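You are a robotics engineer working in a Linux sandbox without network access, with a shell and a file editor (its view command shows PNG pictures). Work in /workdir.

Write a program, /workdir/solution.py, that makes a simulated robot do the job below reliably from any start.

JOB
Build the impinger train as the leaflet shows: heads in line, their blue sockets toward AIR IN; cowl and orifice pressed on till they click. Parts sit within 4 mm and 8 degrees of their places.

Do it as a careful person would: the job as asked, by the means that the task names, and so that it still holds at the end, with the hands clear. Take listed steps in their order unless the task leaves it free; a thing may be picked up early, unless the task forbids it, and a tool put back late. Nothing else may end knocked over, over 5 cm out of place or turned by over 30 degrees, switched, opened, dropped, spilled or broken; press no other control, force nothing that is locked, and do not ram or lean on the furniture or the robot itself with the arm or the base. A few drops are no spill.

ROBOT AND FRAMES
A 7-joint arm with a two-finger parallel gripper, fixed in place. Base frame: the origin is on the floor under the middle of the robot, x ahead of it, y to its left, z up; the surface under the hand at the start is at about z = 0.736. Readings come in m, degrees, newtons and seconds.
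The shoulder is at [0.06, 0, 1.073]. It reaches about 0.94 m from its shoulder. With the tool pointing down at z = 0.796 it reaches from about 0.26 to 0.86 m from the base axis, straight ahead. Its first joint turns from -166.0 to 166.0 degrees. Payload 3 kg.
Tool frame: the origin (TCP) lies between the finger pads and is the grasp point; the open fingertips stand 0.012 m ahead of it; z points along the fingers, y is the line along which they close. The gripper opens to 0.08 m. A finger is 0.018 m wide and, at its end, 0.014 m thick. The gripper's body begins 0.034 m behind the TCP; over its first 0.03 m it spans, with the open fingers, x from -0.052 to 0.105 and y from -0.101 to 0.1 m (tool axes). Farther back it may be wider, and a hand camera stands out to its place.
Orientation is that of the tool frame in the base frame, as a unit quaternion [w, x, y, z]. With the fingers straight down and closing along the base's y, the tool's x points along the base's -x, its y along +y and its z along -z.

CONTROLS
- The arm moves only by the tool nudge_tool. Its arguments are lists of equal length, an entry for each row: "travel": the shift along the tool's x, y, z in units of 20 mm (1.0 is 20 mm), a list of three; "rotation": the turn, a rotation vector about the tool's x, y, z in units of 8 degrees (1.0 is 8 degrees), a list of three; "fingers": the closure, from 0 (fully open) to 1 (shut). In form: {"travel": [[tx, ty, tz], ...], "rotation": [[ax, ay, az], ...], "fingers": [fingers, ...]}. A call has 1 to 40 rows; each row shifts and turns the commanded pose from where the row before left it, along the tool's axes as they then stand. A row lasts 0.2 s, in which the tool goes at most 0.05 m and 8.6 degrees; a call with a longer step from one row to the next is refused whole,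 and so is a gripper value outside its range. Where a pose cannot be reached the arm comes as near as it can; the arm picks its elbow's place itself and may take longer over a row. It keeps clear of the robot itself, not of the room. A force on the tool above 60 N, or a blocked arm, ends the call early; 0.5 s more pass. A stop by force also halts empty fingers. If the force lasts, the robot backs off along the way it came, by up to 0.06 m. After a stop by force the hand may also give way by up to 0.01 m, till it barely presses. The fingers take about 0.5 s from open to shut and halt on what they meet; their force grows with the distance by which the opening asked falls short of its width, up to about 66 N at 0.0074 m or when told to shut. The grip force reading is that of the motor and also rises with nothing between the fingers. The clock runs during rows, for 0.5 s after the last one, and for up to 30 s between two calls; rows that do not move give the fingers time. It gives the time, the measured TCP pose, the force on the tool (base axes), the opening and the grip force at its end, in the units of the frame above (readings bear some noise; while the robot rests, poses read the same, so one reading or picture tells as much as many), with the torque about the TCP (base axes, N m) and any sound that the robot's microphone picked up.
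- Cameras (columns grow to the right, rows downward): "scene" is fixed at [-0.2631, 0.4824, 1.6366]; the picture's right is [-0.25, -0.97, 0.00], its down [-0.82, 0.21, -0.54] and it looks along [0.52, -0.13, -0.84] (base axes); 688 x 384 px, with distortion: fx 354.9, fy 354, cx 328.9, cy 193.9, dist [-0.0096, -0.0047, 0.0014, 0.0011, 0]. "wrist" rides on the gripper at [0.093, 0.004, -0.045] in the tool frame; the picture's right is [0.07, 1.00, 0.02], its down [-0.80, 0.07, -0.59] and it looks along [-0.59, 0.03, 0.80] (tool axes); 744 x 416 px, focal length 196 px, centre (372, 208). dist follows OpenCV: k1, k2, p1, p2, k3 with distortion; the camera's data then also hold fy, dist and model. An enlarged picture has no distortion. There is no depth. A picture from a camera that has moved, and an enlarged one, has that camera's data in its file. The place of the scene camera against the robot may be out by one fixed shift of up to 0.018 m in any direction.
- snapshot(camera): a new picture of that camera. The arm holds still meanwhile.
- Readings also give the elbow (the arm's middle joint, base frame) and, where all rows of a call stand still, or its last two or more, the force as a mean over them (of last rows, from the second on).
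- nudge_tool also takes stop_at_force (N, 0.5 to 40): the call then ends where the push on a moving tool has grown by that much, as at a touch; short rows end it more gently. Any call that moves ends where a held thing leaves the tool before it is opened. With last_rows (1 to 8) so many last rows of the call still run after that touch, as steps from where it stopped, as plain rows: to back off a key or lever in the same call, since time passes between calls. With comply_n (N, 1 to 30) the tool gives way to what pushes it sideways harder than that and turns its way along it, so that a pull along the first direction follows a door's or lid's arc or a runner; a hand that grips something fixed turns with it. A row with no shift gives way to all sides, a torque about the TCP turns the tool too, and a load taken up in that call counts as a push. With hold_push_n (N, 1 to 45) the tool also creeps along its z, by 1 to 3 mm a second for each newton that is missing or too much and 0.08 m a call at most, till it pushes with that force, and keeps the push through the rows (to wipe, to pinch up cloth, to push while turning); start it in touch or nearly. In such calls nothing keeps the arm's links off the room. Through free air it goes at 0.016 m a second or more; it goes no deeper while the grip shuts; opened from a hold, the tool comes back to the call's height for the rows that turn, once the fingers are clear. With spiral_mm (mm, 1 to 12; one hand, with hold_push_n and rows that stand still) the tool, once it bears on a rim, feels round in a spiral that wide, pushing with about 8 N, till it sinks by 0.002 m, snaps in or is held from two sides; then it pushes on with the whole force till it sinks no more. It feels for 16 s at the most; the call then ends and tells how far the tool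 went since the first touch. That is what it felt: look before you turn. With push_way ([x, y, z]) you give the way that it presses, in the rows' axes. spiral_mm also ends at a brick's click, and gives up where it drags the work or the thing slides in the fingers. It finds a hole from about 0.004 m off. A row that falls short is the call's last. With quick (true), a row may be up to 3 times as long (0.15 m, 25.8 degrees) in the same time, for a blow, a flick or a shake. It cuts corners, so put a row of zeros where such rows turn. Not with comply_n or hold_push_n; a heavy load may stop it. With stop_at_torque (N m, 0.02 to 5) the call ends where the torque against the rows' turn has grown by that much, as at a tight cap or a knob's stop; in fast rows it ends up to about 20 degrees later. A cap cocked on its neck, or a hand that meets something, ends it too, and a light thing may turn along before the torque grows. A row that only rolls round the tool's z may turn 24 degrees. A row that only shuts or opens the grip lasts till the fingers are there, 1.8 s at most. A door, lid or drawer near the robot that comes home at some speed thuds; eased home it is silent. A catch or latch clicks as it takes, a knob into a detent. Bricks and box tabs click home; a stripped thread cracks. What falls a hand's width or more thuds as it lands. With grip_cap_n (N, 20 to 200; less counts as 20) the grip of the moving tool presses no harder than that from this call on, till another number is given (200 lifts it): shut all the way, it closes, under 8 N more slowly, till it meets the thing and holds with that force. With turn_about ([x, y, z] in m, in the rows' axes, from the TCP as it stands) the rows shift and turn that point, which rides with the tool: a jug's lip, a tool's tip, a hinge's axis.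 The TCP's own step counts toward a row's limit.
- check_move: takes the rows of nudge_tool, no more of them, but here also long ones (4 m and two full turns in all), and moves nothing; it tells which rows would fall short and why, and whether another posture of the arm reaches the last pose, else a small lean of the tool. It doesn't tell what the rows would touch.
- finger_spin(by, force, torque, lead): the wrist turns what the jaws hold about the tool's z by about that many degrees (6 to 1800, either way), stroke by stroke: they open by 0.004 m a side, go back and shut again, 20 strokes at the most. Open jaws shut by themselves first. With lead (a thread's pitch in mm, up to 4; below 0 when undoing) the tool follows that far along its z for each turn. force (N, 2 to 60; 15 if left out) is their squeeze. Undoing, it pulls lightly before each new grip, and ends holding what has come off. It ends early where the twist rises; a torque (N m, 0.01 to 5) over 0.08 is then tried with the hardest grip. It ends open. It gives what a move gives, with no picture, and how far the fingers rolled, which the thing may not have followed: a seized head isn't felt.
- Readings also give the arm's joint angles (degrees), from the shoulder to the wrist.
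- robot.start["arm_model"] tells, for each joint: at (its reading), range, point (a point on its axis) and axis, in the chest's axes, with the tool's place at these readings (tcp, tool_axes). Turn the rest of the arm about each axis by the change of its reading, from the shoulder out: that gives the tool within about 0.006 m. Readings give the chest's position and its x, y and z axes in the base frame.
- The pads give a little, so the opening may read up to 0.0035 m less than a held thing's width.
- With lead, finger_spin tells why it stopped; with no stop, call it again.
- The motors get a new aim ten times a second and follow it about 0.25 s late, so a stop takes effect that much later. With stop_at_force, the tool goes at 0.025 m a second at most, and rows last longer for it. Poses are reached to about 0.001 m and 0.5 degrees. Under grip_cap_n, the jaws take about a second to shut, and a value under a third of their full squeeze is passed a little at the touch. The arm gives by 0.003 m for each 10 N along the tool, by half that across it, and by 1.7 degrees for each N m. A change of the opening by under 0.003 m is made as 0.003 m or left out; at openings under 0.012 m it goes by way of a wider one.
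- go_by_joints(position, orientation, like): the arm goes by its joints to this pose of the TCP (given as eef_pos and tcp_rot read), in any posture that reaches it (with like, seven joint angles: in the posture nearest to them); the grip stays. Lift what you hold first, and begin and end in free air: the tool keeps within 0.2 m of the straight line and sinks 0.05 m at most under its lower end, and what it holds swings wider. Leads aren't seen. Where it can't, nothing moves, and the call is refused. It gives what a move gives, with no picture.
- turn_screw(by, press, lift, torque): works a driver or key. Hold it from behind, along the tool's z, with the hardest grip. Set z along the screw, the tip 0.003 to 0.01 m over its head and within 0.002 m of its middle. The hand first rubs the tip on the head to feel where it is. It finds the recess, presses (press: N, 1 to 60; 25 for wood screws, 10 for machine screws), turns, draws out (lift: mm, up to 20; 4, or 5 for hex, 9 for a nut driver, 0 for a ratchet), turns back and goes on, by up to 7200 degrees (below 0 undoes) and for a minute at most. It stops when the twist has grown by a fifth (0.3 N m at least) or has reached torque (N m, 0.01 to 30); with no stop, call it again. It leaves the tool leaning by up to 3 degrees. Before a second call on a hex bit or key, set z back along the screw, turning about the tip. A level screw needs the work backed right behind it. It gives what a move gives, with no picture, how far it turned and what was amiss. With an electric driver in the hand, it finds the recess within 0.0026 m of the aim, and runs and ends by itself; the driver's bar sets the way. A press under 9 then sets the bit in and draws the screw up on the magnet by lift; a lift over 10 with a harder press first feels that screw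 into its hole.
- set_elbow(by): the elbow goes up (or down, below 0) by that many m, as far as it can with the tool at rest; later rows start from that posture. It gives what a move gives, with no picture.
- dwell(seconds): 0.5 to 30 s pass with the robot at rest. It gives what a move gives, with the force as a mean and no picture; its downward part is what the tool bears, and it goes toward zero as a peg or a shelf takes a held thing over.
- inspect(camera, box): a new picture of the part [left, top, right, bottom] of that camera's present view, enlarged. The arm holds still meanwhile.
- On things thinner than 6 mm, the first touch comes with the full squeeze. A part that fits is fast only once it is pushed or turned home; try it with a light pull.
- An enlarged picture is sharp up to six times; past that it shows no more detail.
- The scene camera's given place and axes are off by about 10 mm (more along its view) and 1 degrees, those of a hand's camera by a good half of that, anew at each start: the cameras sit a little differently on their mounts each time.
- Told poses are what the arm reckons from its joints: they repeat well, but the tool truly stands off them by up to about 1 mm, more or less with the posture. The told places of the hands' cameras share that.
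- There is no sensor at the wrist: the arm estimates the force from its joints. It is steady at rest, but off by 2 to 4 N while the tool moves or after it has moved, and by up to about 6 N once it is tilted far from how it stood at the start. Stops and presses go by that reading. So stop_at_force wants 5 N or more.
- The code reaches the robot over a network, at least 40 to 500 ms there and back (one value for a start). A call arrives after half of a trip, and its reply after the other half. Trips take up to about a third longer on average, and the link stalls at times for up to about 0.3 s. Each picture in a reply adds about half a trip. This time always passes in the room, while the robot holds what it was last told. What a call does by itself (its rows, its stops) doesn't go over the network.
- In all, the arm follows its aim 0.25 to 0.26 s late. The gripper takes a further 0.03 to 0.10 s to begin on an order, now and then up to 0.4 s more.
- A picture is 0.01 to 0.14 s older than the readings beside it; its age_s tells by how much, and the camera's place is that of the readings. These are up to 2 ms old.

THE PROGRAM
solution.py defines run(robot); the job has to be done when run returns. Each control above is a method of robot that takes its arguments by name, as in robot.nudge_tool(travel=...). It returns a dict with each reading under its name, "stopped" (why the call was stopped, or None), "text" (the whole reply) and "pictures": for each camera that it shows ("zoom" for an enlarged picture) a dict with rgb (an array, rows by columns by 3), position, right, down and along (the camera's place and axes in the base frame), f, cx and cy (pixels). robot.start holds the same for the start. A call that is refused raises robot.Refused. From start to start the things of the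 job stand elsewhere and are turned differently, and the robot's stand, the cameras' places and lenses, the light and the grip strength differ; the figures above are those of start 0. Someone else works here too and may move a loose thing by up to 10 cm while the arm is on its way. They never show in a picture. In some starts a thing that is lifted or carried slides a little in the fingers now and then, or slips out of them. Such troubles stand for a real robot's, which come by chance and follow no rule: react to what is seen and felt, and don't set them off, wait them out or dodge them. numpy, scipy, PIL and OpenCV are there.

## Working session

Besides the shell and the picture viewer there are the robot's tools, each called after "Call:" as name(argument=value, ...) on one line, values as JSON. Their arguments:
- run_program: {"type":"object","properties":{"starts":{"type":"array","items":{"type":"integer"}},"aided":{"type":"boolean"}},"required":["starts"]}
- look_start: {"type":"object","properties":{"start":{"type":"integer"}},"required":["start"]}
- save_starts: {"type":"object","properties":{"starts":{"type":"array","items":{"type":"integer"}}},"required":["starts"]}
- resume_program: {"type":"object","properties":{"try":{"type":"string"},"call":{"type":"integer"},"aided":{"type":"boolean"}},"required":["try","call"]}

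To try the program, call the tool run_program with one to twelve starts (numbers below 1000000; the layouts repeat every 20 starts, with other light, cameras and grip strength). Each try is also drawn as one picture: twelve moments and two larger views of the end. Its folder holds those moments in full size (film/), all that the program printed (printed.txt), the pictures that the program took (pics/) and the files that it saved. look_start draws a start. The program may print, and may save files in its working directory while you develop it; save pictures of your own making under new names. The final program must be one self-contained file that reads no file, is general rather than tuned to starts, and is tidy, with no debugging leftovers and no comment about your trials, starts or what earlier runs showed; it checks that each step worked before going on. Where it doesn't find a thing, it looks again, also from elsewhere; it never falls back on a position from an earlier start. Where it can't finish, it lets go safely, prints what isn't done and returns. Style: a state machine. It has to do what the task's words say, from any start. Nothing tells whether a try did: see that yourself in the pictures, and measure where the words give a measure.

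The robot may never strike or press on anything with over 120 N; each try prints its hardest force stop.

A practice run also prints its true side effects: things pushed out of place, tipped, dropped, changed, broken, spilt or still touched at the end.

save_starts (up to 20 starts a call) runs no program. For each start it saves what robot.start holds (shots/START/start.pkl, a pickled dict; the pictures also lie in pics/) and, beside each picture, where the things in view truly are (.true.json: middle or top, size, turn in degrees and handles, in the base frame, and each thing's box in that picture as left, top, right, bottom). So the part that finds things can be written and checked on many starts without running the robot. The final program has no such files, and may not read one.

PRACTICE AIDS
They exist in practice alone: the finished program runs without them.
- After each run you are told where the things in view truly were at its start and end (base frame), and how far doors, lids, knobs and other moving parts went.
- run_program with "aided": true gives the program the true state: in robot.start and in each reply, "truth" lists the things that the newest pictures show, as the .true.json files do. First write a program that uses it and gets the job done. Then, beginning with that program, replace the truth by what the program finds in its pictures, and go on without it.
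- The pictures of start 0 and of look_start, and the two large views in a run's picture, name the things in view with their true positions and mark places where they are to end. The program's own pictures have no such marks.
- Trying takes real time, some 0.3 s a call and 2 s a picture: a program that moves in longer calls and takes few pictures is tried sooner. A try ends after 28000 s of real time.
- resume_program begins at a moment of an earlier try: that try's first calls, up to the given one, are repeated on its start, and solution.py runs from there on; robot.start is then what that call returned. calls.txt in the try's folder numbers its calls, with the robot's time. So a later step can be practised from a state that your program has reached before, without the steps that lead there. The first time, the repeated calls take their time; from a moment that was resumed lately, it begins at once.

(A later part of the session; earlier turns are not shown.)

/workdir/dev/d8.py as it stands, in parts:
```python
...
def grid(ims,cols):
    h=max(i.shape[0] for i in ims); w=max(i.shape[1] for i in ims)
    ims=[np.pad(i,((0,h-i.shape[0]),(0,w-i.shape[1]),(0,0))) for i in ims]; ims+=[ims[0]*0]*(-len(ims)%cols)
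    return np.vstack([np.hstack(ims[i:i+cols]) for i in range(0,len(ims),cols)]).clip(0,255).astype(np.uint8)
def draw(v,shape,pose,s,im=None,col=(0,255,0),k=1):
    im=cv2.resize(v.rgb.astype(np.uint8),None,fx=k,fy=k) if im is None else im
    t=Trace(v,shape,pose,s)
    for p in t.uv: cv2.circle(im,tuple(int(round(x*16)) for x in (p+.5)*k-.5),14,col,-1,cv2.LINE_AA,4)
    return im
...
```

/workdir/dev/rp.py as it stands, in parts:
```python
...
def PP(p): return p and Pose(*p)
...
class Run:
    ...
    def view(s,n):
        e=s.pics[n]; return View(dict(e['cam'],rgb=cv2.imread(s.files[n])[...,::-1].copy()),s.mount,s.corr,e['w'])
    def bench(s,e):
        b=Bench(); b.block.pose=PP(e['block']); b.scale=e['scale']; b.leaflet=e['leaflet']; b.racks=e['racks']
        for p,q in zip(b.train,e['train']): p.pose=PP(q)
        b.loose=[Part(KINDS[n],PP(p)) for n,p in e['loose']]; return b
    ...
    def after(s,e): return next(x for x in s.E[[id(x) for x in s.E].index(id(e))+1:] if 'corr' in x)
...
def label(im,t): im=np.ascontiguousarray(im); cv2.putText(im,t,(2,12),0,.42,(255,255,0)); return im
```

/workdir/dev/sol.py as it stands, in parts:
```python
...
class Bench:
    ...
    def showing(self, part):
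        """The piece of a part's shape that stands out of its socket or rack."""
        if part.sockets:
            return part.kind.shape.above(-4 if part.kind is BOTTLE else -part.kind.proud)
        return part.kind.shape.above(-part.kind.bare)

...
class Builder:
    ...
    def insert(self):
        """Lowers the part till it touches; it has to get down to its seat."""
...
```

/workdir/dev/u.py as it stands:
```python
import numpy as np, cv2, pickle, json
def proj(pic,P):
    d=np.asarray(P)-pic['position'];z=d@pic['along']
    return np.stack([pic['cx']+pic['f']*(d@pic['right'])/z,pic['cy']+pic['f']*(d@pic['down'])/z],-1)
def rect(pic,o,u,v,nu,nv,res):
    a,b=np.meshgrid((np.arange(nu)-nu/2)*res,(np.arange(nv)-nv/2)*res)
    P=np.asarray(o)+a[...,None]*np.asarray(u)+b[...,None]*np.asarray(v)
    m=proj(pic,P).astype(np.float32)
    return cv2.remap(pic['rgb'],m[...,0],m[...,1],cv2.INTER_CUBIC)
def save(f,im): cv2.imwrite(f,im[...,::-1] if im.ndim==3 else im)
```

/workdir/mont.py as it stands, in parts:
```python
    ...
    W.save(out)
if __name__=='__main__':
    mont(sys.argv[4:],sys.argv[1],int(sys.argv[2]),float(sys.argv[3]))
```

```bash
cd /workdir && cat dev/p4_fit.py dev/p6_kit.py
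```

```text
# ---------------------------------------------------------------- fitting shapes to pictures

class Trace:
    """The edges that a shape at a pose would show in one view, less those behind (shape, pose) covers."""

    def __init__(self, view, shape, pose, scale, covers=(), most=400):
        rows = shape.outline(pose.into(view.pose.p) / scale)
        rows = rows[::len(rows) // most + 1]
        places = pose.out(rows[:, :3] * scale)
        shown = view.shows(places)
        for cover, at in covers:
            shown &= ~cover.hides(at.into(places) / scale, at.into(view.pose.p) / scale)
        self.view, self.share = view, shown.sum() / max(len(shown), 1)
        rows, self.places = rows[shown], places[shown]
        self.points, self.colour, self.uv = rows[:, :3], rows[:, 9:], view.project(self.places)
        along, out = (view.project(pose.out((self.points + 0.1 * rows[:, i:i + 3]) * scale)) - self.uv
                      for i in (3, 6))
        normal = unit(along[:, ::-1] * [1, -1])
        self.normal = normal * np.where((normal * out).sum(1, keepdims=True) < 0, -1, 1)
        self.pixel = float(view.pixel_size(places).mean())

    def likeness(self, shifts, blur):
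        """How well the picture, blurred by so many m, agrees with the shifted edges: 1 at best."""
        uv = self.view.project(self.places[:, None] + shifts)
        across, along = self.view.steps(uv, self.normal, self.colour, blur / self.pixel)
        unsigned = ~self.colour.any(1)[:, None]
        agreement = (across * np.abs(across) - unsigned * along ** 2) / (across ** 2 + 2 * along ** 2 + 12.0 ** 2)
        rarity = ((self.normal @ self.normal.T) ** 16).sum(1) ** -0.5
        return rarity @ agreement / rarity.sum()

    def snap(self, reach):
        """Finds for each edge point the picture's step within reach."""
        span = max(reach / self.pixel, 2.0)
        offsets = np.linspace(-span, span, 21)
        uv = self.uv[:, None] + offsets[:, None] * self.normal[:, None]
        across, along = self.view.steps(uv, self.normal, self.colour, span / 5)
        middle = across[:, 1:-1]
        peak = (middle >= across[:, :-2]) & (middle > across[:, 2:]) & (middle > 1.5 * np.abs(along[:, 1:-1]))
        merit = peak * middle / (np.abs(middle) + 40) * (1 - 0.6 * (offsets[1:-1] / span) ** 2)
        rows, best = np.arange(len(uv)), merit.argmax(1) + 1
        before, height, after = (across[rows, best + i] for i in (-1, 0, 1))
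        fraction = 0.5 * (after - before) / np.maximum(2 * height - before - after, 1e-6)
        self.found = self.uv + (offsets[best] + fraction.clip(-1, 1) * span / 10)[:, None] * self.normal
        self.trust = (merit.max(1) > 0) * height ** 2 / (height ** 2 + 15.0 ** 2)

    def misses(self, pose, scale, camera=None):
        """Distances, in m at the shape, between its edges and the found steps."""
        uv = self.view.project(pose.out(self.points * scale), camera)
        return ((uv - self.found) * self.normal).sum(1) * self.pixel


def solve(misses, trust, x, spread, tolerance):
    """Robust Gauss-Newton; x is drawn toward zero by its spread, and fixed where that is zero."""
    free = np.flatnonzero(spread)
    for widen in (3.0, 2.0, 1.4, 1.0, 1.0):
        now = misses(x)
        slope = np.column_stack([(misses(x + 0.01 * spread * (np.arange(len(x)) == i)) - now) / 0.01 for i in free])
        weight = trust / (1 + (now / (widen * tolerance)) ** 2) ** 2 / (2 * tolerance) ** 2
        normal = slope.T @ (slope * weight[:, None]) + np.eye(len(free))
        x = x.copy()
        x[free] -= spread[free] * np.linalg.solve(normal, slope.T @ (weight * now) + x[free] / spread[free])
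    return x


def fit(views, shape, guess, scale, spread, reach=2.0, frame=None, covers=()):
    """Pose of a shape near a guess, and its likeness in the worst view that shows it.

    spread tells how far it may shift (mm) along the frame's axes and turn (degrees) about them.
    """
    frame = frame or Pose(guess.p)
    spread = np.array(spread, float)
    framed = frame.inverse() @ guess

    def posed(x):
        return frame @ Pose(x[:3] * MM, turn(x[3:])) @ framed

    def traced(x):
        return [t for t in (Trace(view, shape, posed(x), scale, covers) for view in views) if t.share > 0.2]

    def misses(x):
        pose = posed(x)
        return np.concatenate([t.misses(pose, scale) for t in traces])

    x = np.zeros(6)
    for span in np.geomspace(reach, 0.5, 5) * MM:
        traces = traced(x)
        if not traces:
            return guess, 0.0
        for trace in traces:
            trace.snap(span)
        x = solve(misses, np.concatenate([t.trust for t in traces]), x, spread, max(span / 3, traces[0].pixel / 2))
    return posed(x), min((float(t.likeness(np.zeros((1, 3)), 0.25 * MM)[0]) for t in traced(x)), default=0.0)


def fit_either(views, shape, old, new, scale, spread, frame, covers=()):
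    """The fit from the old pose, unless that from the new guess is clearly better."""
    kept, moved = (fit(views, shape, guess, scale, spread, 1.5, frame, covers) for guess in (old, new))
    return moved if moved[1] > kept[1] + 0.05 else kept


def best_match(view, shape, guesses, scale, shifts, blur, covers=()):
    """Of all the guesses with all the shifts, the pose that the picture is most like, and that likeness."""
    best = guesses[0], 0.0
    for guess in guesses:
        trace = Trace(view, shape, guess, scale, covers, most=120)
        if trace.share > 0.3:
            scores = trace.likeness(shifts, blur)
            if scores.max() > best[1]:
                best = guess.shifted(shifts[scores.argmax()]), float(scores.max())
    return best


def search(views, shape, postures, places, scale, count):
    """The likeliest separate poses, with their likeness, of a shape in one of the postures at one of the places."""
    scores = np.zeros((len(views), len(postures), len(places)))
    tiles = np.unique(np.round(places[:, :2] / 0.06) @ [1, 1000], return_inverse=True)[1]
    for tile in range(tiles.max(initial=-1) + 1):
        members = np.flatnonzero(tiles == tile)
        middle = places[members].mean(0)
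        seeing = [i for i, view in enumerate(views) if view.shows(middle)]
        for i in sorted(seeing, key=lambda i: np.linalg.norm(views[i].pose.p - middle))[:4]:
            for j, posture in enumerate(postures):
                trace = Trace(views[i], shape, posture.shifted(middle), scale, most=60)
                if trace.share > 0.6:
                    scores[i, j, members] = trace.likeness(places[members] - middle, 1.5 * MM)
    agreed = np.sort(scores, axis=0)[-2:].mean(0)
    found = []
    while len(found) < count and agreed.max(initial=0) > 0:
        j, k = np.unravel_index(agreed.argmax(), agreed.shape)
        found.append((postures[j].shifted(places[k]), float(agreed[j, k])))
        agreed[:, apart(places, places[k]) < 33 * scale] = 0
    return found


def spot_block(views, z):
    """Pose and scale of the block by its blue and red dot, taken to lie on the level z; None if unseen."""
    blues, reds = (np.vstack([view.patches(name, z, 40, 260) for view in views]) for name in ("blue", "red"))
    best, best_score = None, 0.6
    for blue in blues:
        for red in reds:
            scale = apart(red, blue) / apart(RED_DOT, BLUE_DOT)
            if not 0.8 * MM < scale < 1.22 * MM:
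                continue
            guess = Pose.upright(blue, bearing(red - blue)) @ Pose(-BLUE_DOT * scale)
            for view in views:
                pose, score = best_match(view, BLOCK_SHAPE, [guess], scale, level_grid(4, 4, 2) * MM, 1.5 * MM)
                if score > best_score:
                    best, best_score = (pose, scale), score
    return best


def calibrate(views, block, scale):
    """Mounting error of the hand camera, pose of the block and scale of the kit; None if the views disagree."""
    traces = []
    for view in views:
        pose, score = best_match(view, BLOCK_SHAPE, [block], scale, level_grid(45, 45, 3) * MM, 3 * MM)
        for reach in (8.0, 3.0):
            pose, score = fit([view], BLOCK_SHAPE, pose, scale, [20, 20, 30, 2, 2, 2], reach)
        if score > 0.7:
            traces.append(Trace(view, BLOCK_SHAPE, pose, scale))
            traces[-1].snap(MM)
    if len(traces) < 5:
        return None

    def unpack(x):
        return (Pose(x[:3] * MM, turn(x[3:6])), Pose.upright(block.p + x[6:9] * MM, block.yaw + x[9]),
                scale * (1 + x[10]))

    def misses(x):
        correction, pose, size = unpack(x)
        return np.concatenate([t.misses(pose, size, t.view.told @ correction @ Pose(play[:3] * MM, turn(play[3:])))
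                               for t, play in zip(traces, x[11:].reshape(-1, 6))])

    arm_play = [0.25, 0.25, 0.25, 0.04, 0.04, 0.04] * len(traces)
    spread = np.array([6, 6, 8, 0.8, 0.8, 0.8, 30, 30, 30, 5, 0.1] + arm_play)
    x = np.zeros(len(spread))
    for tolerance in (20, 3, 0.7, 0.25):
        x = solve(misses, np.concatenate([t.trust for t in traces]), x, spread, tolerance * MM)
    per_view = np.split(np.abs(misses(x)), np.cumsum([len(t.trust) for t in traces])[:-1])
    agree = max(np.percentile(m, 75) for m in per_view) < 0.8 * MM and np.std(x[11:] / arm_play) < 1.5
    return unpack(x) if agree else None


def spot_leaflet(views, table):
    """Points all over the leaflet's leaning board, from its print as seen in several views."""
    sift = cv2.SIFT_create(1200)
    marks = []
    for view in views:
        keys, codes = sift.detectAndCompute(cv2.cvtColor(view.rgb, cv2.COLOR_RGB2GRAY), 1 - view.fingers)
        if len(keys) > 10:
            marks.append((view.pose.p, unit(view.ray([key.pt for key in keys])), codes))
    points = [np.zeros((0, 3))]
    for (eye_a, rays_a, codes_a), (eye_b, rays_b, codes_b) in combinations(marks, 2):
        if 0.05 < apart(eye_a, eye_b) < 0.3:
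            pairs = np.array([(m.queryIdx, m.trainIdx) for m, n in cv2.BFMatcher().knnMatch(codes_a, codes_b, 2)
                              if m.distance < 0.8 * n.distance], int).reshape(-1, 2)
            a, b = rays_a[pairs[:, 0]], rays_b[pairs[:, 1]]
            normal = np.cross(a, b)
            depth = (np.cross(eye_b - eye_a, b) * normal).sum(1) / ((normal ** 2).sum(1) + 1e-12)
            meet = (np.abs(unit(normal) @ (eye_b - eye_a)) < 2 * MM) & (depth > 0.15) & (depth < 0.9)
            points.append((eye_a + a * depth[:, None])[meet])
    points = np.vstack(points)
    points = points[(points[:, 2] > table + 0.02) & (points[:, 2] < table + 0.32)]
    board = points[:0]
    for a, b, c in np.random.default_rng(0).choice(points, (1500, 3)) if len(points) else ():
        normal = unit(np.cross(b - a, c - a))
        flat = points[np.abs((points - a) @ normal) < 3 * MM]
        if 0.15 < abs(normal[2]) < 0.8 and len(flat) > len(board):
            board = flat
    board = board[(np.linalg.norm(board[:, None] - board, axis=2) < 0.05).sum(1) > 4]
    if len(board) < 20:
        return np.zeros((0, 3))
    middle = board.mean(0)
    normal = np.linalg.svd(board - middle, full_matrices=False)[2][2]
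    along = unit(np.cross(UP, normal))
    rising = np.cross(normal, along)
    extent = (board - middle) @ along
    return np.array([middle + u * along + (table + h - middle[2]) / rising[2] * rising
                     for u in np.arange(extent.min() - 0.04, extent.max() + 0.05, 0.012)
                     for h in np.arange(0, 0.3, 0.012)])


# ---------------------------------------------------------------- the kit

@dataclass(frozen=True, eq=False)
class Kind:
    """A sort of part, in nominal mm; depths count down from its top."""
    name: str
    shape: Shape
    tint: str             # the colour that gives it away,
    tint_depth: float     # and where that is
    radius: float         # how far it reaches out from its axis
    length: float
    stored: float         # height of its top over the bench where it is kept,
    bare: float           # and how much of it shows there
    proud: float          # how much of it stands out of the part that takes it
    plug: float           # depth of the end that has to fit
    grip_depth: float
    grip_width: float
    period: float = 0.0   # the turn after which it looks the same; 0 if it is round


BOTTLE = Kind("bottle", BOTTLE_SHAPE, "pale", 48, 18, 96, 96, 96, 61.5, 96, 8, 30)
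HEAD = Kind("head", HEAD_SHAPE, "red", 7, 21, 120, 132, 36, 36, 54, 12, 17, period=360)
LINK = Kind("link", LINK_SHAPE, "amber", 4, 25, 47.7, 51.7, 33.7, 33.7, 47.7, 2, 8, period=180)
TUBE = Kind("drying tube", TUBE_SHAPE, "red", 5, 10, 77, 81, 63, 63, 77, 9, 20)
CASSETTE = Kind("cassette", CASSETTE_SHAPE, "blue", 14, 15, 49, 53, 35, 35, 49, 13, 29)
ORIFICE = Kind("orifice", ORIFICE_SHAPE, "amber", 18, 8, 35, 44, 26, 26, 35, 3, 8, period=60)
COWL = Kind("cowl", COWL_SHAPE, "blue", 7, 15, 30, 48, 30, 23, 30, 9, 30)
BLOCK = Kind("cooling block", BLOCK_SHAPE, "pale", 0, 42, 42, 42, 42, 42, 0, 0, 0, period=360)


@dataclass(eq=False)
class Part:
    """A part and its pose. One of the train has its sockets, as (part, x), and a pose once it is in."""
    kind: Kind
    pose: Pose = None
    sockets: list = field(default_factory=list)


def plan_train(block):
    """The parts of the train in the leaflet's order."""
    bottles = [Part(BOTTLE, sockets=[(block, x)]) for x in WELLS]
    heads = [Part(HEAD, sockets=[(bottle, 0.0)]) for bottle in bottles]
    links = [Part(LINK, sockets=[(a, SOCKET), (b, -SOCKET)]) for a, b in zip(heads, heads[1:])]
    tube = Part(TUBE, sockets=[(heads[-1], SOCKET)])
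    cassette = Part(CASSETTE, sockets=[(heads[0], -SOCKET)])
    ends = [tube, cassette, Part(ORIFICE, sockets=[(tube, 0.0)]), Part(COWL, sockets=[(cassette, 0.0)])]
    return bottles[::-1] + heads[::-1] + links + ends
```

```bash
cd /workdir && cat dev/p5_arm.py dev/spy.py dev/rp.py ed.py
```

```text
# ---------------------------------------------------------------- the arm

class Halted(Exception):
    """A move did not reach its end."""


def polar(pose):
    """Azimuth, radius and height of a tool pose about the shoulder, then its twist, pitch and roll."""
    yaw, pitch, roll = tool_angles(pose.R)
    twist = wrap(yaw - azimuth(pose.p) - 45) + 45
    return np.array([azimuth(pose.p), apart(pose.p, SHOULDER), pose.p[2], twist, pitch, roll])


def from_polar(angle, radius, z, twist=0.0, pitch=0.0, roll=0.0):
    return Pose(at_height(SHOULDER, z) + radius * heading(angle), tool_axes(angle + twist, pitch, roll))


def overreach(pose):
    """By how much the arm is too short for a tool pose."""
    x, y, z = pose.into(SHOULDER)
    return max(np.hypot(np.hypot(x, y) - 0.088, z + 0.2015) - 0.711, 0.0)


def reachable(pose):
    return -112 < polar(pose)[3] < 202 and not overreach(pose)


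def drawn_in(pose):
    """The pose, moved toward the robot as far as its reach calls for."""
    return pose.shifted(-1.1 * overreach(pose) * heading(azimuth(pose.p)))


def arc(start, end, step=0.035):
    """Poses from start to end, round the shoulder, easing in and out."""
    a, b = polar(start), polar(end)
    d = b - a
    length = np.linalg.norm([np.radians(d[0]) * max(a[1], b[1]), d[1], d[2]])
    angle = np.hypot(d[0] + d[3], d[4]) + abs(d[5])
    share = np.linspace(0, 1, int(1.3 * max(length / step, angle / 8.4)) + 2)[1:]
    share -= 0.3 * np.sin(2 * np.pi * share) / (2 * np.pi)
    return [from_polar(*row) for row in a + share[:, None] * d]


class Arm:
    """Moves the tool to poses of the base frame and takes pictures with the hand camera."""
    FULL_OPENING = 0.08

    def __init__(self, robot):
        self.robot = robot
        self.heard = ""
        self.read(robot.start)
        self.aim = self.tool
        self.opening = self.FULL_OPENING
        self.lens = Lens(robot.start["pictures"]["wrist"])
        self.mount = self.tool.inverse() @ self.lens.told
        self.correction = Pose(np.zeros(3))

    def read(self, reply):
        self.tool = Pose(reply["eef_pos"], Rotation.from_quat(np.roll(reply["tcp_rot"], -1)).as_matrix())
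        self.force = np.array(reply.get("mean force", reply["wrist_force"]))
        self.width = reply["width"]
        self.heard += str(reply.get("heard", ""))

    def send(self, poses, **options):
        """Runs through the poses; raises Halted where that ends early."""
        for first in range(0, len(poses), 40):
            chain = [self.aim] + poses[first:first + 40]
            rows = [a.inverse() @ b for a, b in zip(chain, chain[1:])]
            reply = self.robot.nudge_tool(
                travel=[(row.p / 0.02).tolist() for row in rows],
                rotation=[(Rotation.from_matrix(row.R).as_rotvec(degrees=True) / 8).tolist() for row in rows],
                fingers=[float(np.clip(1 - self.opening / self.FULL_OPENING, 0, 1))] * len(rows), **options)
            self.read(reply)
            self.aim = chain[-1]
            if reply["stopped"] or "out of reach" in reply["text"]:
                self.aim = self.tool
                raise Halted(reply["stopped"] or "out of reach")

    def move(self, *goals):
        """Goes through free air to each of the goals in turn, and settles."""
        poses = [pose for a, b in zip((self.aim,) + goals, goals) for pose in arc(a, b)]
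        self.send(poses + poses[-1:])
        if np.linalg.norm(self.tool.p - self.aim.p) > 3 * MM or self.tool.angle_to(self.aim) > 1.5:
            self.aim = self.tool
            self.send(arc(self.aim, goals[-1]) + [goals[-1]])

    def shift(self, by, step, **options):
        """Goes straight by so much, in rows of that step at most."""
        count = int(np.linalg.norm(by) / step) + 1
        self.send([self.aim.shifted(by * (i + 1) / count) for i in range(count)], **options)

    def feel(self, by, step, force=8.0):
        """Like shift, but stops at a touch; tells whether there was one."""
        aim, tool = self.aim, self.tool
        try:
            self.shift(by, step, stop_at_force=force)
        except Halted as why:
            if "reach" in str(why):
                raise
            self.aim = aim.shifted(unit(by) * (unit(by) @ (self.tool.p - tool.p)))
            return True
        return False

    def grip(self, opening):
        self.opening = opening
        self.send([self.aim] * 3)

    @property
    def camera(self):
        """The hand camera in the tool's frame."""
        return self.mount @ self.correction

    def watching(self, point, height, lean, axes):
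        """The tool pose with these axes from which the camera looks down on a point, leaning by so many degrees."""
        eye = point + height * (UP - heading(tool_angles(axes)[0]) * np.tan(np.radians(lean)))
        return Pose(eye - axes @ self.camera.p, axes)

    def near_edge(self, axes):
        """Tangent of the lean at which the camera's view begins."""
        ray = axes @ self.camera.R @ [0, -self.lens.centre[1] / self.lens.f[1], 1]
        return ray @ heading(tool_angles(axes)[0]) / -ray[2]

    def clearance(self, tool, opening, points):
        """Least distance from the hand at a pose to the points; below zero where it would hit one."""
        half, (x, _, z) = opening / 2 / MM, self.camera.p / MM
        low, high = np.array([
            [(-9, half, -6), (9, half + 14, 12)],
            [(-11, half + 4, -18), (11, half + 23, -6)],
            [(-12, half + 8, -34), (12, half + 35, -18)],
            [(-36, -1, -44), (36, 102, -34)],
            [(-52, -1, -120), (40, 104, -44)],
            [(30, -1, -120), (x + 22, 28, z + 12)],
            [(-70, -1, -300), (70, 70, -120)]]).transpose(1, 0, 2)
        local = tool.into(points[apart(points, tool.p) < 0.3]) / MM
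        local[:, 1] = np.abs(local[:, 1])
        beyond = np.maximum(low - local[:, None], local[:, None] - high)
        return (np.linalg.norm(beyond.clip(0), axis=2) + beyond.max(2).clip(None, 0)).min(initial=100) * MM

    def picture(self, box):
        picture = self.robot.inspect(camera="wrist", box=[int(v) for v in box])["pictures"]["zoom"]
        return View(picture, self.mount, self.correction, self.width)

    def look(self, points, margin):
        """An enlarged picture of these points and a margin round them."""
        points = np.reshape(points, (-1, 1, 3)) + margin * np.vstack([np.eye(3), -np.eye(3)])
        uv = self.lens.project(points.reshape(-1, 3), self.tool @ self.camera).clip(0, self.lens.size)
        half = np.maximum(np.ptp(uv, axis=0), self.lens.size / 6) / 2
        middle = ((uv.min(0) + uv.max(0)) / 2).clip(half, self.lens.size - half)
        return self.picture([*(middle - half), *(middle + half)])

    def look_ahead(self):
        """Two pictures that cover the bench under and beyond the hand."""
        return [self.picture(np.tile(self.lens.size, 2) * box) for box in ([.24, 0, .76, .52], [.25, .43, .75, .93])]


# ================= development logging only
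import pickle, time, traceback
OUT=[]; EV=[]; G={}
def say(*a): OUT.append(' '.join(str(x) for x in a))
def r1(v,k=1e3): return str(np.round(np.asarray(v,float)*k,1).tolist()).replace(',','')
NAME={'bottle':'impinger bottle','head':'impinger head','link':'amber link tube','drying tube':'drying tube','cassette':'inlet filter cassette','orifice':'brass orifice','cowl':'inlet cowl','cooling block':'cooling block'}
class Spy:
    def __init__(s,r): s._r=r; s.start=r.start; s.Refused=r.Refused; s.T=r.start.get('truth',[]); s.n=0; s.t=0
    def __getattr__(s,name):
        def call(**kw):
            try: r=getattr(s._r,name)(**kw)
            except s.Refused as e: s.n+=1; say('   REFUSED',s.n,name,e); raise
            s.n+=1; s.t=r.get('time',s.t)
            if name=='inspect': s.T=r.get('truth',[]); EV.append(dict(ev='pic',n=s.n,T=s.T,w=G['b'].arm.width,state=G.get('state'),cam={k:v for k,v in r['pictures']['zoom'].items() if k!='rgb'}))
            elif r.get('stopped') or r.get('heard') or 'out of reach' in r['text']:
                say('   #%d'%s.n,'STOP',str(r.get('stopped')).replace('the force on the tool changed by as much as was asked; the commanded pose now lies on the','touch'+' '*200)[:150].strip(),'| heard',r.get('heard'),'F',r1(r['wrist_force'],1),'w',r1(r['width']),r1(r['eef_pos']),[l[:150] for l in r['text'].split('\n') if 'out of reach' in l] or '')
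            return r
        return call
def truth_err(kind,pose):
    b=G['b'].bench; c=b.at_depth(pose,kind.length/2)
    t=min([t for t in G['r'].T if t['name']==NAME[kind.name]],key=lambda t:np.linalg.norm(c-t['centre']),default=None)
    if not t: return 'tilt %.1f'%pose.tilt
    return 'err %s tilt %.1f/%s%s'%(r1(c-t['centre']),pose.tilt,t['tilt'],' dyaw %.1f'%wrap(pose.yaw-t['yaw'],kind.period) if kind.period else '')
_fit=fit
def fit(*a,**k):
    r=_fit(*a,**k); G.setdefault('sc',[]).append(round(r[1],2)); return r
def P2(p): return p and (p.p,p.R)
def snapshot():
    B=G['b']; b=B.bench
    return dict(n=G['r'].n,block=P2(b.block.pose),train=[P2(p.pose) for p in b.train],loose=[(p.kind.name,P2(p.pose)) for p in b.loose],scale=b.scale,held=P2(B.held),wanted=b.train.index(B.wanted) if B.wanted else None,corr=P2(B.arm.correction),mount=P2(B.arm.mount),tool=P2(B.arm.tool),aim=P2(B.arm.aim),opening=B.arm.opening,leaflet=b.leaflet,racks=b.racks)
def patch(cls,name,after,snap=False):
    f=getattr(cls,name)
    def g(s,*a,**k):
        G['sc']=[]
        if snap: EV.append(dict(snapshot(),ev=name))
        r=f(s,*a,**k); after(s,r,*a); return r
    g.__name__=name; setattr(cls,name,g)
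patch(Bench,'refit',lambda s,r,part,*a: say('   #%d refit'%G['r'].n,part.kind.name,r,G['sc'],truth_err(part.kind,part.pose),('seat '+r1(part.pose.p-s.seat(part).p)) if part.sockets else ''),True)
patch(Builder,'see_held',lambda s,r,*a: say('   #%d held'%G['r'].n,r,G['sc'],r1(s.held.p),r1(np.degrees(s.held.R[:2,2]),1),truth_err(s.wanted.kind,s.carried)),True)
patch(Bench,'spot_loose',lambda s,r,*a: say('   stock',r,len(s.leaflet),[(p.kind.name[:4],*np.round(p.pose.p[:2]*1e3).astype(int).tolist(),round(p.pose.tilt)) for p in s.loose]))
patch(Arm,'feel',lambda s,r,*a: G['b'].held and say('   #%d feel'%G['r'].n,r,'off',r1(G['b'].offset()),'F',r1(s.force,1)))
patch(Arm,'grip',lambda s,r,*a: say('   #%d grip'%G['r'].n,r1(s.width)))
patch(Builder,'bear',lambda s,r,*a: say('   bear %.1f'%r,'off',r1(s.offset()),'F',r1(s.arm.force,1),'w',r1(s.arm.width)))
def state(name):
    f=getattr(Builder,name)
    def g(s,*a):
        G['state']=name; EV.append(dict(snapshot(),ev='state',state=name))
        say('#%d t%.0f'%(G['r'].n,G['r'].t),name.upper(),'%s %d'%(s.wanted.kind.name,s.bench.train.index(s.wanted)) if s.wanted else ''); return f(s,*a)
    g.__name__=name; setattr(Builder,name,g)
names=list(Builder.__dict__)
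for n in names[names.index('survey'):]:
    if not n.startswith('_') and n!='bear': state(n)
def run(robot):
    G['r']=Spy(robot); G['b']=B=Builder(G['r'])
    try: B.run()
    except Exception: say(traceback.format_exc()); print(OUT[-1][-600:])
    open('log.txt','w').write('\n'.join(OUT)+'\n'); pickle.dump(EV,open('ev.pkl','wb'))
    print('again:',[(k[0].__name__,k[1] and B.bench.train.index(k[1]),v) for k,v in B.visits.items() if v>1])
"""offline replay helpers"""
import sys; sys.path.insert(0,'dev')
from d8 import *
import sol
KINDS={k.name:k for k in(BOTTLE,HEAD,LINK,TUBE,CASSETTE,ORIFICE,COWL)}
NAME={'bottle':'impinger bottle','head':'impinger head','link':'amber link tube','drying tube':'drying tube','cassette':'inlet filter cassette','orifice':'brass orifice','cowl':'inlet cowl','cooling block':'cooling block'}
def PP(p): return p and Pose(*p)
def r1(v,k=1e3): return str(np.round(np.asarray(v,float)*k,1).tolist()).replace(',','')
class Run:
    def __init__(s,d):
        s.d=d; s.E=pickle.load(open(d+'/ev.pkl','rb')); s.pics={e['n']:e for e in s.E if e['ev']=='pic'}
        s.files=dict(zip(sorted(s.pics),sorted(glob.glob(d+'/pics/*_zoom.png'),key=lambda f:int(f.split('/')[-1].split('_')[0]))))
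        last=[e for e in s.E if 'corr' in e][-1]; s.corr=PP(last['corr']); s.mount=PP(last['mount']); s.scale=last['scale']
    def view(s,n):
        e=s.pics[n]; return View(dict(e['cam'],rgb=cv2.imread(s.files[n])[...,::-1].copy()),s.mount,s.corr,e['w'])
    def bench(s,e):
        b=Bench(); b.block.pose=PP(e['block']); b.scale=e['scale']; b.leaflet=e['leaflet']; b.racks=e['racks']
        for p,q in zip(b.train,e['train']): p.pose=PP(q)
        b.loose=[Part(KINDS[n],PP(p)) for n,p in e['loose']]; return b
    def truth(s,n,kind,pose):
        c=pose.out([0,0,-kind.length/2*s.scale])
        t=min([t for t in s.pics[n]['T'] if t['name']==NAME[kind.name]],key=lambda t:np.linalg.norm(c-t['centre']),default=None)
        return t and dict(t,err=c-t['centre'])
    def after(s,e): return next(x for x in s.E[[id(x) for x in s.E].index(id(e))+1:] if 'corr' in x)
def crop(v,im,shape,pose,s,k=1,m=40):
    uv=v.project(pose.out(shape.skin*s))*k; a=(uv.min(0)-m).clip(0).astype(int); b=(uv.max(0)+m).astype(int); return im[a[1]:b[1],a[0]:b[0]]
def label(im,t): im=np.ascontiguousarray(im); cv2.putText(im,t,(2,12),0,.42,(255,255,0)); return im
def sub(f,a,b,n=1):
    f='/workdir/dev/'+f; s=open(f).read(); assert s.count(a)>=1,('missing',f,a[:60]); assert n==0 or s.count(a)==n,('count',s.count(a),a[:60]); open(f,'w').write(s.replace(a,b))
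def block(f,start,end,new):
    f='/workdir/dev/'+f; s=open(f).read(); a=s.index(start); b=s.index(end,a+len(start)) if end else len(s); open(f,'w').write(s[:a]+new+s[b:])
```

```bash
cd /workdir && cat dev/d8.py; ls runs | tail -8; cut -c1-170 runs/010_start20/log.txt | head -120
```

```text
import sys,glob,time; sys.path.insert(0,'dev')
from u import *; from sol import *
NOM={'cooling block':(280,84,42),'impinger head stand':(250,80,96),'fittings holder':(244,130,18),'impinger bottle':(36,36,96)}
def true_scale(T):
    lo,hi=0,9
    for t in T:
        for n,v in zip(NOM.get(t['name'],()),t['size']): lo=max(lo,(v*1e3-.5)/n); hi=min(hi,(v*1e3+.5)/n)
    return (lo+hi)/2*MM,(hi-lo)
def top(t): return np.array([*t['centre'][:2],t['foot_top_z'][1]])
def load(f):
    D=pickle.load(open(f,'rb')); D['m']=Pose(*D['mount']); return D
def view(D,l,c=Pose([0,0,0])): return View(l["pic"],D["m"],c,l["w"])
def views(D,tag,c=Pose([0,0,0])): return [view(D,l,c) for l in D['log'] if l['tag']==tag]
def grid(ims,cols):
    h=max(i.shape[0] for i in ims); w=max(i.shape[1] for i in ims)
    ims=[np.pad(i,((0,h-i.shape[0]),(0,w-i.shape[1]),(0,0))) for i in ims]; ims+=[ims[0]*0]*(-len(ims)%cols)
    return np.vstack([np.hstack(ims[i:i+cols]) for i in range(0,len(ims),cols)]).clip(0,255).astype(np.uint8)
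def draw(v,shape,pose,s,im=None,col=(0,255,0),k=1):
    im=cv2.resize(v.rgb.astype(np.uint8),None,fx=k,fy=k) if im is None else im
    t=Trace(v,shape,pose,s)
    for p in t.uv: cv2.circle(im,tuple(int(round(x*16)) for x in (p+.5)*k-.5),14,col,-1,cv2.LINE_AA,4)
    return im
F8=sorted(glob.glob('runs/008_*/log.pkl'))
def old(r,i,w=.03):
    CAL=pickle.load(open('tmp/cal8.pkl','rb')); cp,cR,bp,bR,s=CAL['runs/008_start18/log.pkl']
    l=pickle.load(open(f'runs/00{r}_start18/log.pkl','rb'))[i]
    return View(l["pic"],Pose(l["p"],l["R"]).inverse()@Lens(l["pic"]).told,Pose(cp,cR),w),l['T'],s
009_start22
009_start24
010_start20
010_start21
010_start22
010_start24
010_start25
010_start30
#0 t0 SURVEY 
#19 t22 MEASURE_BLOCK 
#33 t53 TAKE_STOCK 
   stock True 900 [('head', 297, 598, 0), ('link', 520, -17, 0), ('head', 208, 680, 0), ('head', 252, 640, 0), ('dryi', 572, 57, 0), ('head', 162, 722, 0), ('link', 462, 
#33 t53 CHOOSE 
#33 t53 APPROACH bottle 0
   #35 refit bottle True [0.75, 0.74] err [-0.2 0.1 0.2] tilt 0.1/0 
   #37 refit bottle True [0.64, 0.61] err [-0.2 -0.0 0.2] tilt 0.2/0 
#37 t73 PICK bottle 0
   #40 grip 30.4
#40 t78 LIFT bottle 0
#41 t80 CARRY bottle 0
   #43 held True [0.47, 0.42] [1.1 -0.1 -7.3] [0.5 -0.2] err [0.2 -0.3 -0.8] tilt 0.6/0
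   #44 refit cooling block True [0.9, 0.9] err [0.1 0.0 -0.4] tilt 0.0/0 dyaw 0.3 
#44 t84 ALIGN bottle 0
   #46 held True [0.55, 0.55] [1.2 -0.1 -7.3] [0.6 -0.2] err [-0.7 0.2 -0.2] tilt 0.0/1
   #47 refit cooling block True [0.91, 0.91] err [0.0 0.1 -0.4] tilt 0.0/0 dyaw 0.3 
#47 t87 INSERT bottle 0
   #48 feel False off [-0.2 -0.7 -44.7] F [1.6 0.6 -0.7]
   #49 feel False off [-0.4 0.6 -40.3] F [2.0 0.3 -0.4]
   #50 feel False off [-0.4 -0.8 -37.6] F [2.4 0.1 -0.4]
   #51 feel False off [0.5 -0.1 -31.0] F [0.6 0.2 0.1]
   #52 feel False off [0.0 -0.2 -3.3] F [1.2 -0.6 -0.3]
   #53 STOP stopped in row 8: touch | heard None F [1.4 0.7 1.2] w 30.4 [317.4 260.2 834.3] 
   #53 feel True off [-0.3 -0.3 0.5] F [1.4 0.7 1.2]
#53 t99 RELEASE bottle 0
   #54 grip 40.3
#55 t102 VERIFY bottle 0
   #57 refit bottle True [0.61, 0.61] err [0.1 -0.8 -0.1] tilt 0.0/0 seat [-0.3 -0.7 -0.0]
#57 t104 CHOOSE bottle 0
#57 t104 APPROACH bottle 1
   #59 refit bottle True [0.68, 0.68] err [-0.4 -0.3 0.2] tilt 0.1/0 
   #61 refit bottle True [0.65, 0.64] err [-0.6 -0.3 0.2] tilt 0.2/0 
#61 t110 PICK bottle 1
   #64 grip 30.8
#64 t116 LIFT bottle 1
#65 t117 CARRY bottle 1
   #67 held True [0.37, 0.5] [0.4 -0.1 -10.9] [-0.3 -0.4] err [-0.2 -0.9 2.4] tilt 0.7/1
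   #68 refit cooling block True [0.9, 0.9] err [0.3 0.5 -0.5] tilt 0.0/0 dyaw 0.3 
#68 t122 ALIGN bottle 1
   #70 held True [0.47, 0.26] [0.1 -0.2 -10.7] [-0.6 -0.5] err [-0.3 -0.7 2.6] tilt 0.4/0
   #71 refit cooling block True [0.92, 0.92] err [0.2 0.4 -0.5] tilt 0.0/0 dyaw 0.3 
#71 t124 INSERT bottle 1
   #72 feel False off [-0.5 0.2 -46.2] F [1.3 1.4 -0.1]
   #73 feel False off [0.7 -0.0 -39.7] F [0.9 0.6 0.6]
   #74 feel False off [-0.1 -0.2 -37.2] F [0.4 0.4 0.6]
   #75 feel False off [-0.1 0.3 -30.8] F [-0.1 -1.7 0.0]
   #76 feel False off [0.2 0.4 -3.1] F [-2.4 -0.8 -0.4]
   #77 STOP stopped in row 5: touch | heard None F [-1.5 -2.1 6.3] w 30.8 [322.9 329.3 833.8] 
   #77 feel True off [0.2 0.4 -2.4] F [-1.5 -2.1 6.3]
#77 t135 RELEASE bottle 1
   #78 grip 39.9
#79 t139 VERIFY bottle 1
   #81 refit bottle True [0.58, 0.57] err [-0.8 -1.0 -0.1] tilt 0.0/0 seat [-0.1 -0.8 -0.0]
#81 t140 CHOOSE bottle 1
#81 t140 APPROACH bottle 2
   #83 refit bottle True [0.69, 0.68] err [-0.1 -0.1 0.2] tilt 0.1/0 
   #85 refit bottle True [0.65, 0.64] err [-0.3 0.1 0.2] tilt 0.2/0 
#85 t147 PICK bottle 2
   #88 grip 31.1
#88 t153 LIFT bottle 2
#89 t155 CARRY bottle 2
   #91 held True [0.41, 0.36] [0.7 -0.1 -7.5] [0.5 0.3] err [0.1 -0.1 0.0] tilt 0.7/0
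   #92 refit cooling block True [0.9, 0.9] err [0.6 0.1 -0.5] tilt 0.0/0 dyaw 0.3 
#92 t160 ALIGN bottle 2
   #94 held True [0.49, 0.49] [0.8 -0.1 -7.6] [0.8 0.3] err [0.2 0.4 -0.0] tilt 0.3/1
   #95 refit cooling block True [0.91, 0.91] err [0.5 0.2 -0.5] tilt 0.0/0 dyaw 0.3 
#95 t162 INSERT bottle 2
   #96 feel False off [0.0 0.1 -45.1] F [0.0 1.2 -0.3]
   #97 feel False off [-0.1 -0.0 -40.4] F [0.5 0.2 -0.9]
   #98 feel False off [-0.3 -0.4 -37.2] F [0.2 0.4 -0.5]
   #99 feel False off [0.0 -0.2 -30.8] F [0.6 0.1 -0.3]
   #100 feel False off [0.3 -0.2 -2.8] F [1.3 -0.3 0.1]
   #101 STOP stopped in row 8: touch | heard None F [0.5 -0.4 0.8] w 31.1 [328.0 399.0 833.9] 
   #101 feel True off [-0.1 -0.9 0.5] F [0.5 -0.4 0.8]
#101 t174 RELEASE bottle 2
   #102 grip 40.3
#103 t178 VERIFY bottle 2
   #105 refit bottle True [0.65, 0.65] err [-0.6 -0.1 -0.2] tilt 0.0/0 seat [-0.9 -0.0 -0.0]
#105 t179 CHOOSE bottle 2
#105 t179 APPROACH bottle 3
   #107 refit bottle True [0.69, 0.69] err [0.1 -0.5 0.2] tilt 0.1/0 
   #109 refit bottle True [0.65, 0.64] err [0.1 -0.3 0.2] tilt 0.2/0 
#109 t186 PICK bottle 3
   #112 grip 31.1
#112 t192 LIFT bottle 3
#113 t194 CARRY bottle 3
   #115 held True [0.34, 0.41] [-5.3 0.6 -5.5] [-14.8 2.9] err [-1.9 -7.9 -0.9] tilt 15.3/0
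   #116 refit cooling block True [0.9, 0.9] err [0.7 -0.1 -0.5] tilt 0.0/0 dyaw 0.3 
#116 t199 ALIGN bottle 3
   #118 held False [0.32, 0.26] [-5.3 0.6 -5.5] [-14.8 2.9] err [-1.1 -7.2 -3.9] tilt 0.1/15
#118 t202 RECOVER bottle 3
#119 t204 CARRY bottle 3
   #121 held True [0.22, 0.39] [-7.4 -0.9 -4.2] [-11.2 0.6] err [-0.2 -2.0 -3.8] tilt 4.4/15
   #122 refit cooling block True [0.93, 0.93] err [0.8 0.0 -0.5] tilt 0.0/0 dyaw 0.3 
#122 t207 ALIGN bottle 3
   #124 held True [0.32, 0.39] [-9.5 -0.1 -3.5] [-11.0 0.8] err [0.5 0.4 -4.6] tilt 0.1/11
   #125 refit cooling block True [0.95, 0.95] err [0.8 0.1 -0.5] tilt 0.0/0 dyaw 0.3 
#125 t210 INSERT bottle 3
   #126 feel False off [-0.4 -0.6 -45.5] F [1.0 0.3 0.4]
   #127 feel False off [-0.5 0.2 -39.9] F [0.6 -0.1 -0.2]
   #128 feel False off [0.1 -0.4 -37.6] F [1.3 -0.3 -0.8]
   #129 feel False off [0.5 -0.0 -30.6] F [0.7 -1.1 -0.5]
   #130 STOP stopped in row 3: touch | heard None F [0.3 -1.5 0.9] w 31.1 [328.5 460.1 865.7] 
   #130 feel True off [0.2 0.5 -28.9] F [0.3 -1.5 0.9]
#131 t220 CARRY bottle 3
   #133 held True [0.4, 0.38] [-9.7 0.0 -3.4] [-11.0 0.7] err [0.8 0.6 -4.3] tilt 0.3/11
   #134 refit cooling block True [0.94, 0.94] err [0.6 -0.1 -0.5] tilt 0.0/0 dyaw 0.2 
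#134 t223 ALIGN bottle 3
   #136 held True [0.36, 0.39] [-9.6 -0.0 -3.4] [-11.1 0.5] err [1.1 0.9 -4.9] tilt 0.3/11
   #137 refit cooling block True [0.93, 0.93] err [0.5 0.1 -0.5] tilt 0.0/0 dyaw 0.2 
#137 t226 INSERT bottle 3
   #138 feel False off [0.3 0.1 -45.1] F [0.0 0.3 -2.0]
   #139 feel False off [0.4 0.1 -40.9] F [-0.2 0.5 -0.9]
   #140 feel False off [-0.4 -0.4 -36.9] F [-0.3 0.5 -0.6]
   #141 feel False off [-0.1 -0.3 -31.2] F [0.4 0.1 0.1]
   #142 STOP stopped in row 3: touch | heard None F [0.4 -0.9 1.5] w 31.1 [331.2 459.5 866.0] 
   #142 feel True off [-0.2 -0.1 -29.1] F [0.4 -0.9 1.5]
#143 t236 CARRY bottle 3
   #145 held True [0.4, 0.41] [-9.7 -0.1 -3.3] [-10.9 0.6] err [0.8 0.8 -4.8] tilt 0.2/11
```

```bash
cd /workdir && cat > dev/show.py <<'E'
"""show.py run n1 n2 ... : overlays of fits on pictures"""
import sys; sys.path.insert(0,'dev')
from rp import *
def tile(R,n,W=520,plain=False):
    v=R.view(n); evs=[e for e in R.E if e.get('n')==n and e['ev'] in('see_held','refit')]
    im=v.rgb.copy()
    if evs and not plain:
        e=R.after(evs[-1]); b=R.bench(e)
        for p in [b.block]+b.built+b.loose:
            try: im=draw(v,b.showing(p),p.pose,R.scale,im)
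            except Exception as x: pass
        if e['held']: im=draw(v,b.train[e['wanted']].kind.shape,v.tool@PP(e['held']),R.scale,im,(255,0,255))
    k=W/max(im.shape[1],im.shape[0]*1.3); return label(cv2.resize(im,None,fx=k,fy=k,interpolation=cv2.INTER_AREA),'%d %s'%(n,R.pics[n]['state']))
if __name__=='__main__':
    ims=[]
    for a in sys.argv[1:]:
        if '_' in a: R=Run(glob.glob('runs/'+a.replace('_','_start'))[0])
        else: ims.append(tile(R,int(a.rstrip('p')),plain=a.endswith('p')))
    cv2.imwrite('tmp/s.png',grid(ims,3)[...,::-1])
E
python3 dev/show.py 010_20 43p 67p 115p 43 67 115 118p 118 121 2>&1 | grep -v Warn
```

```text
(no output)
```

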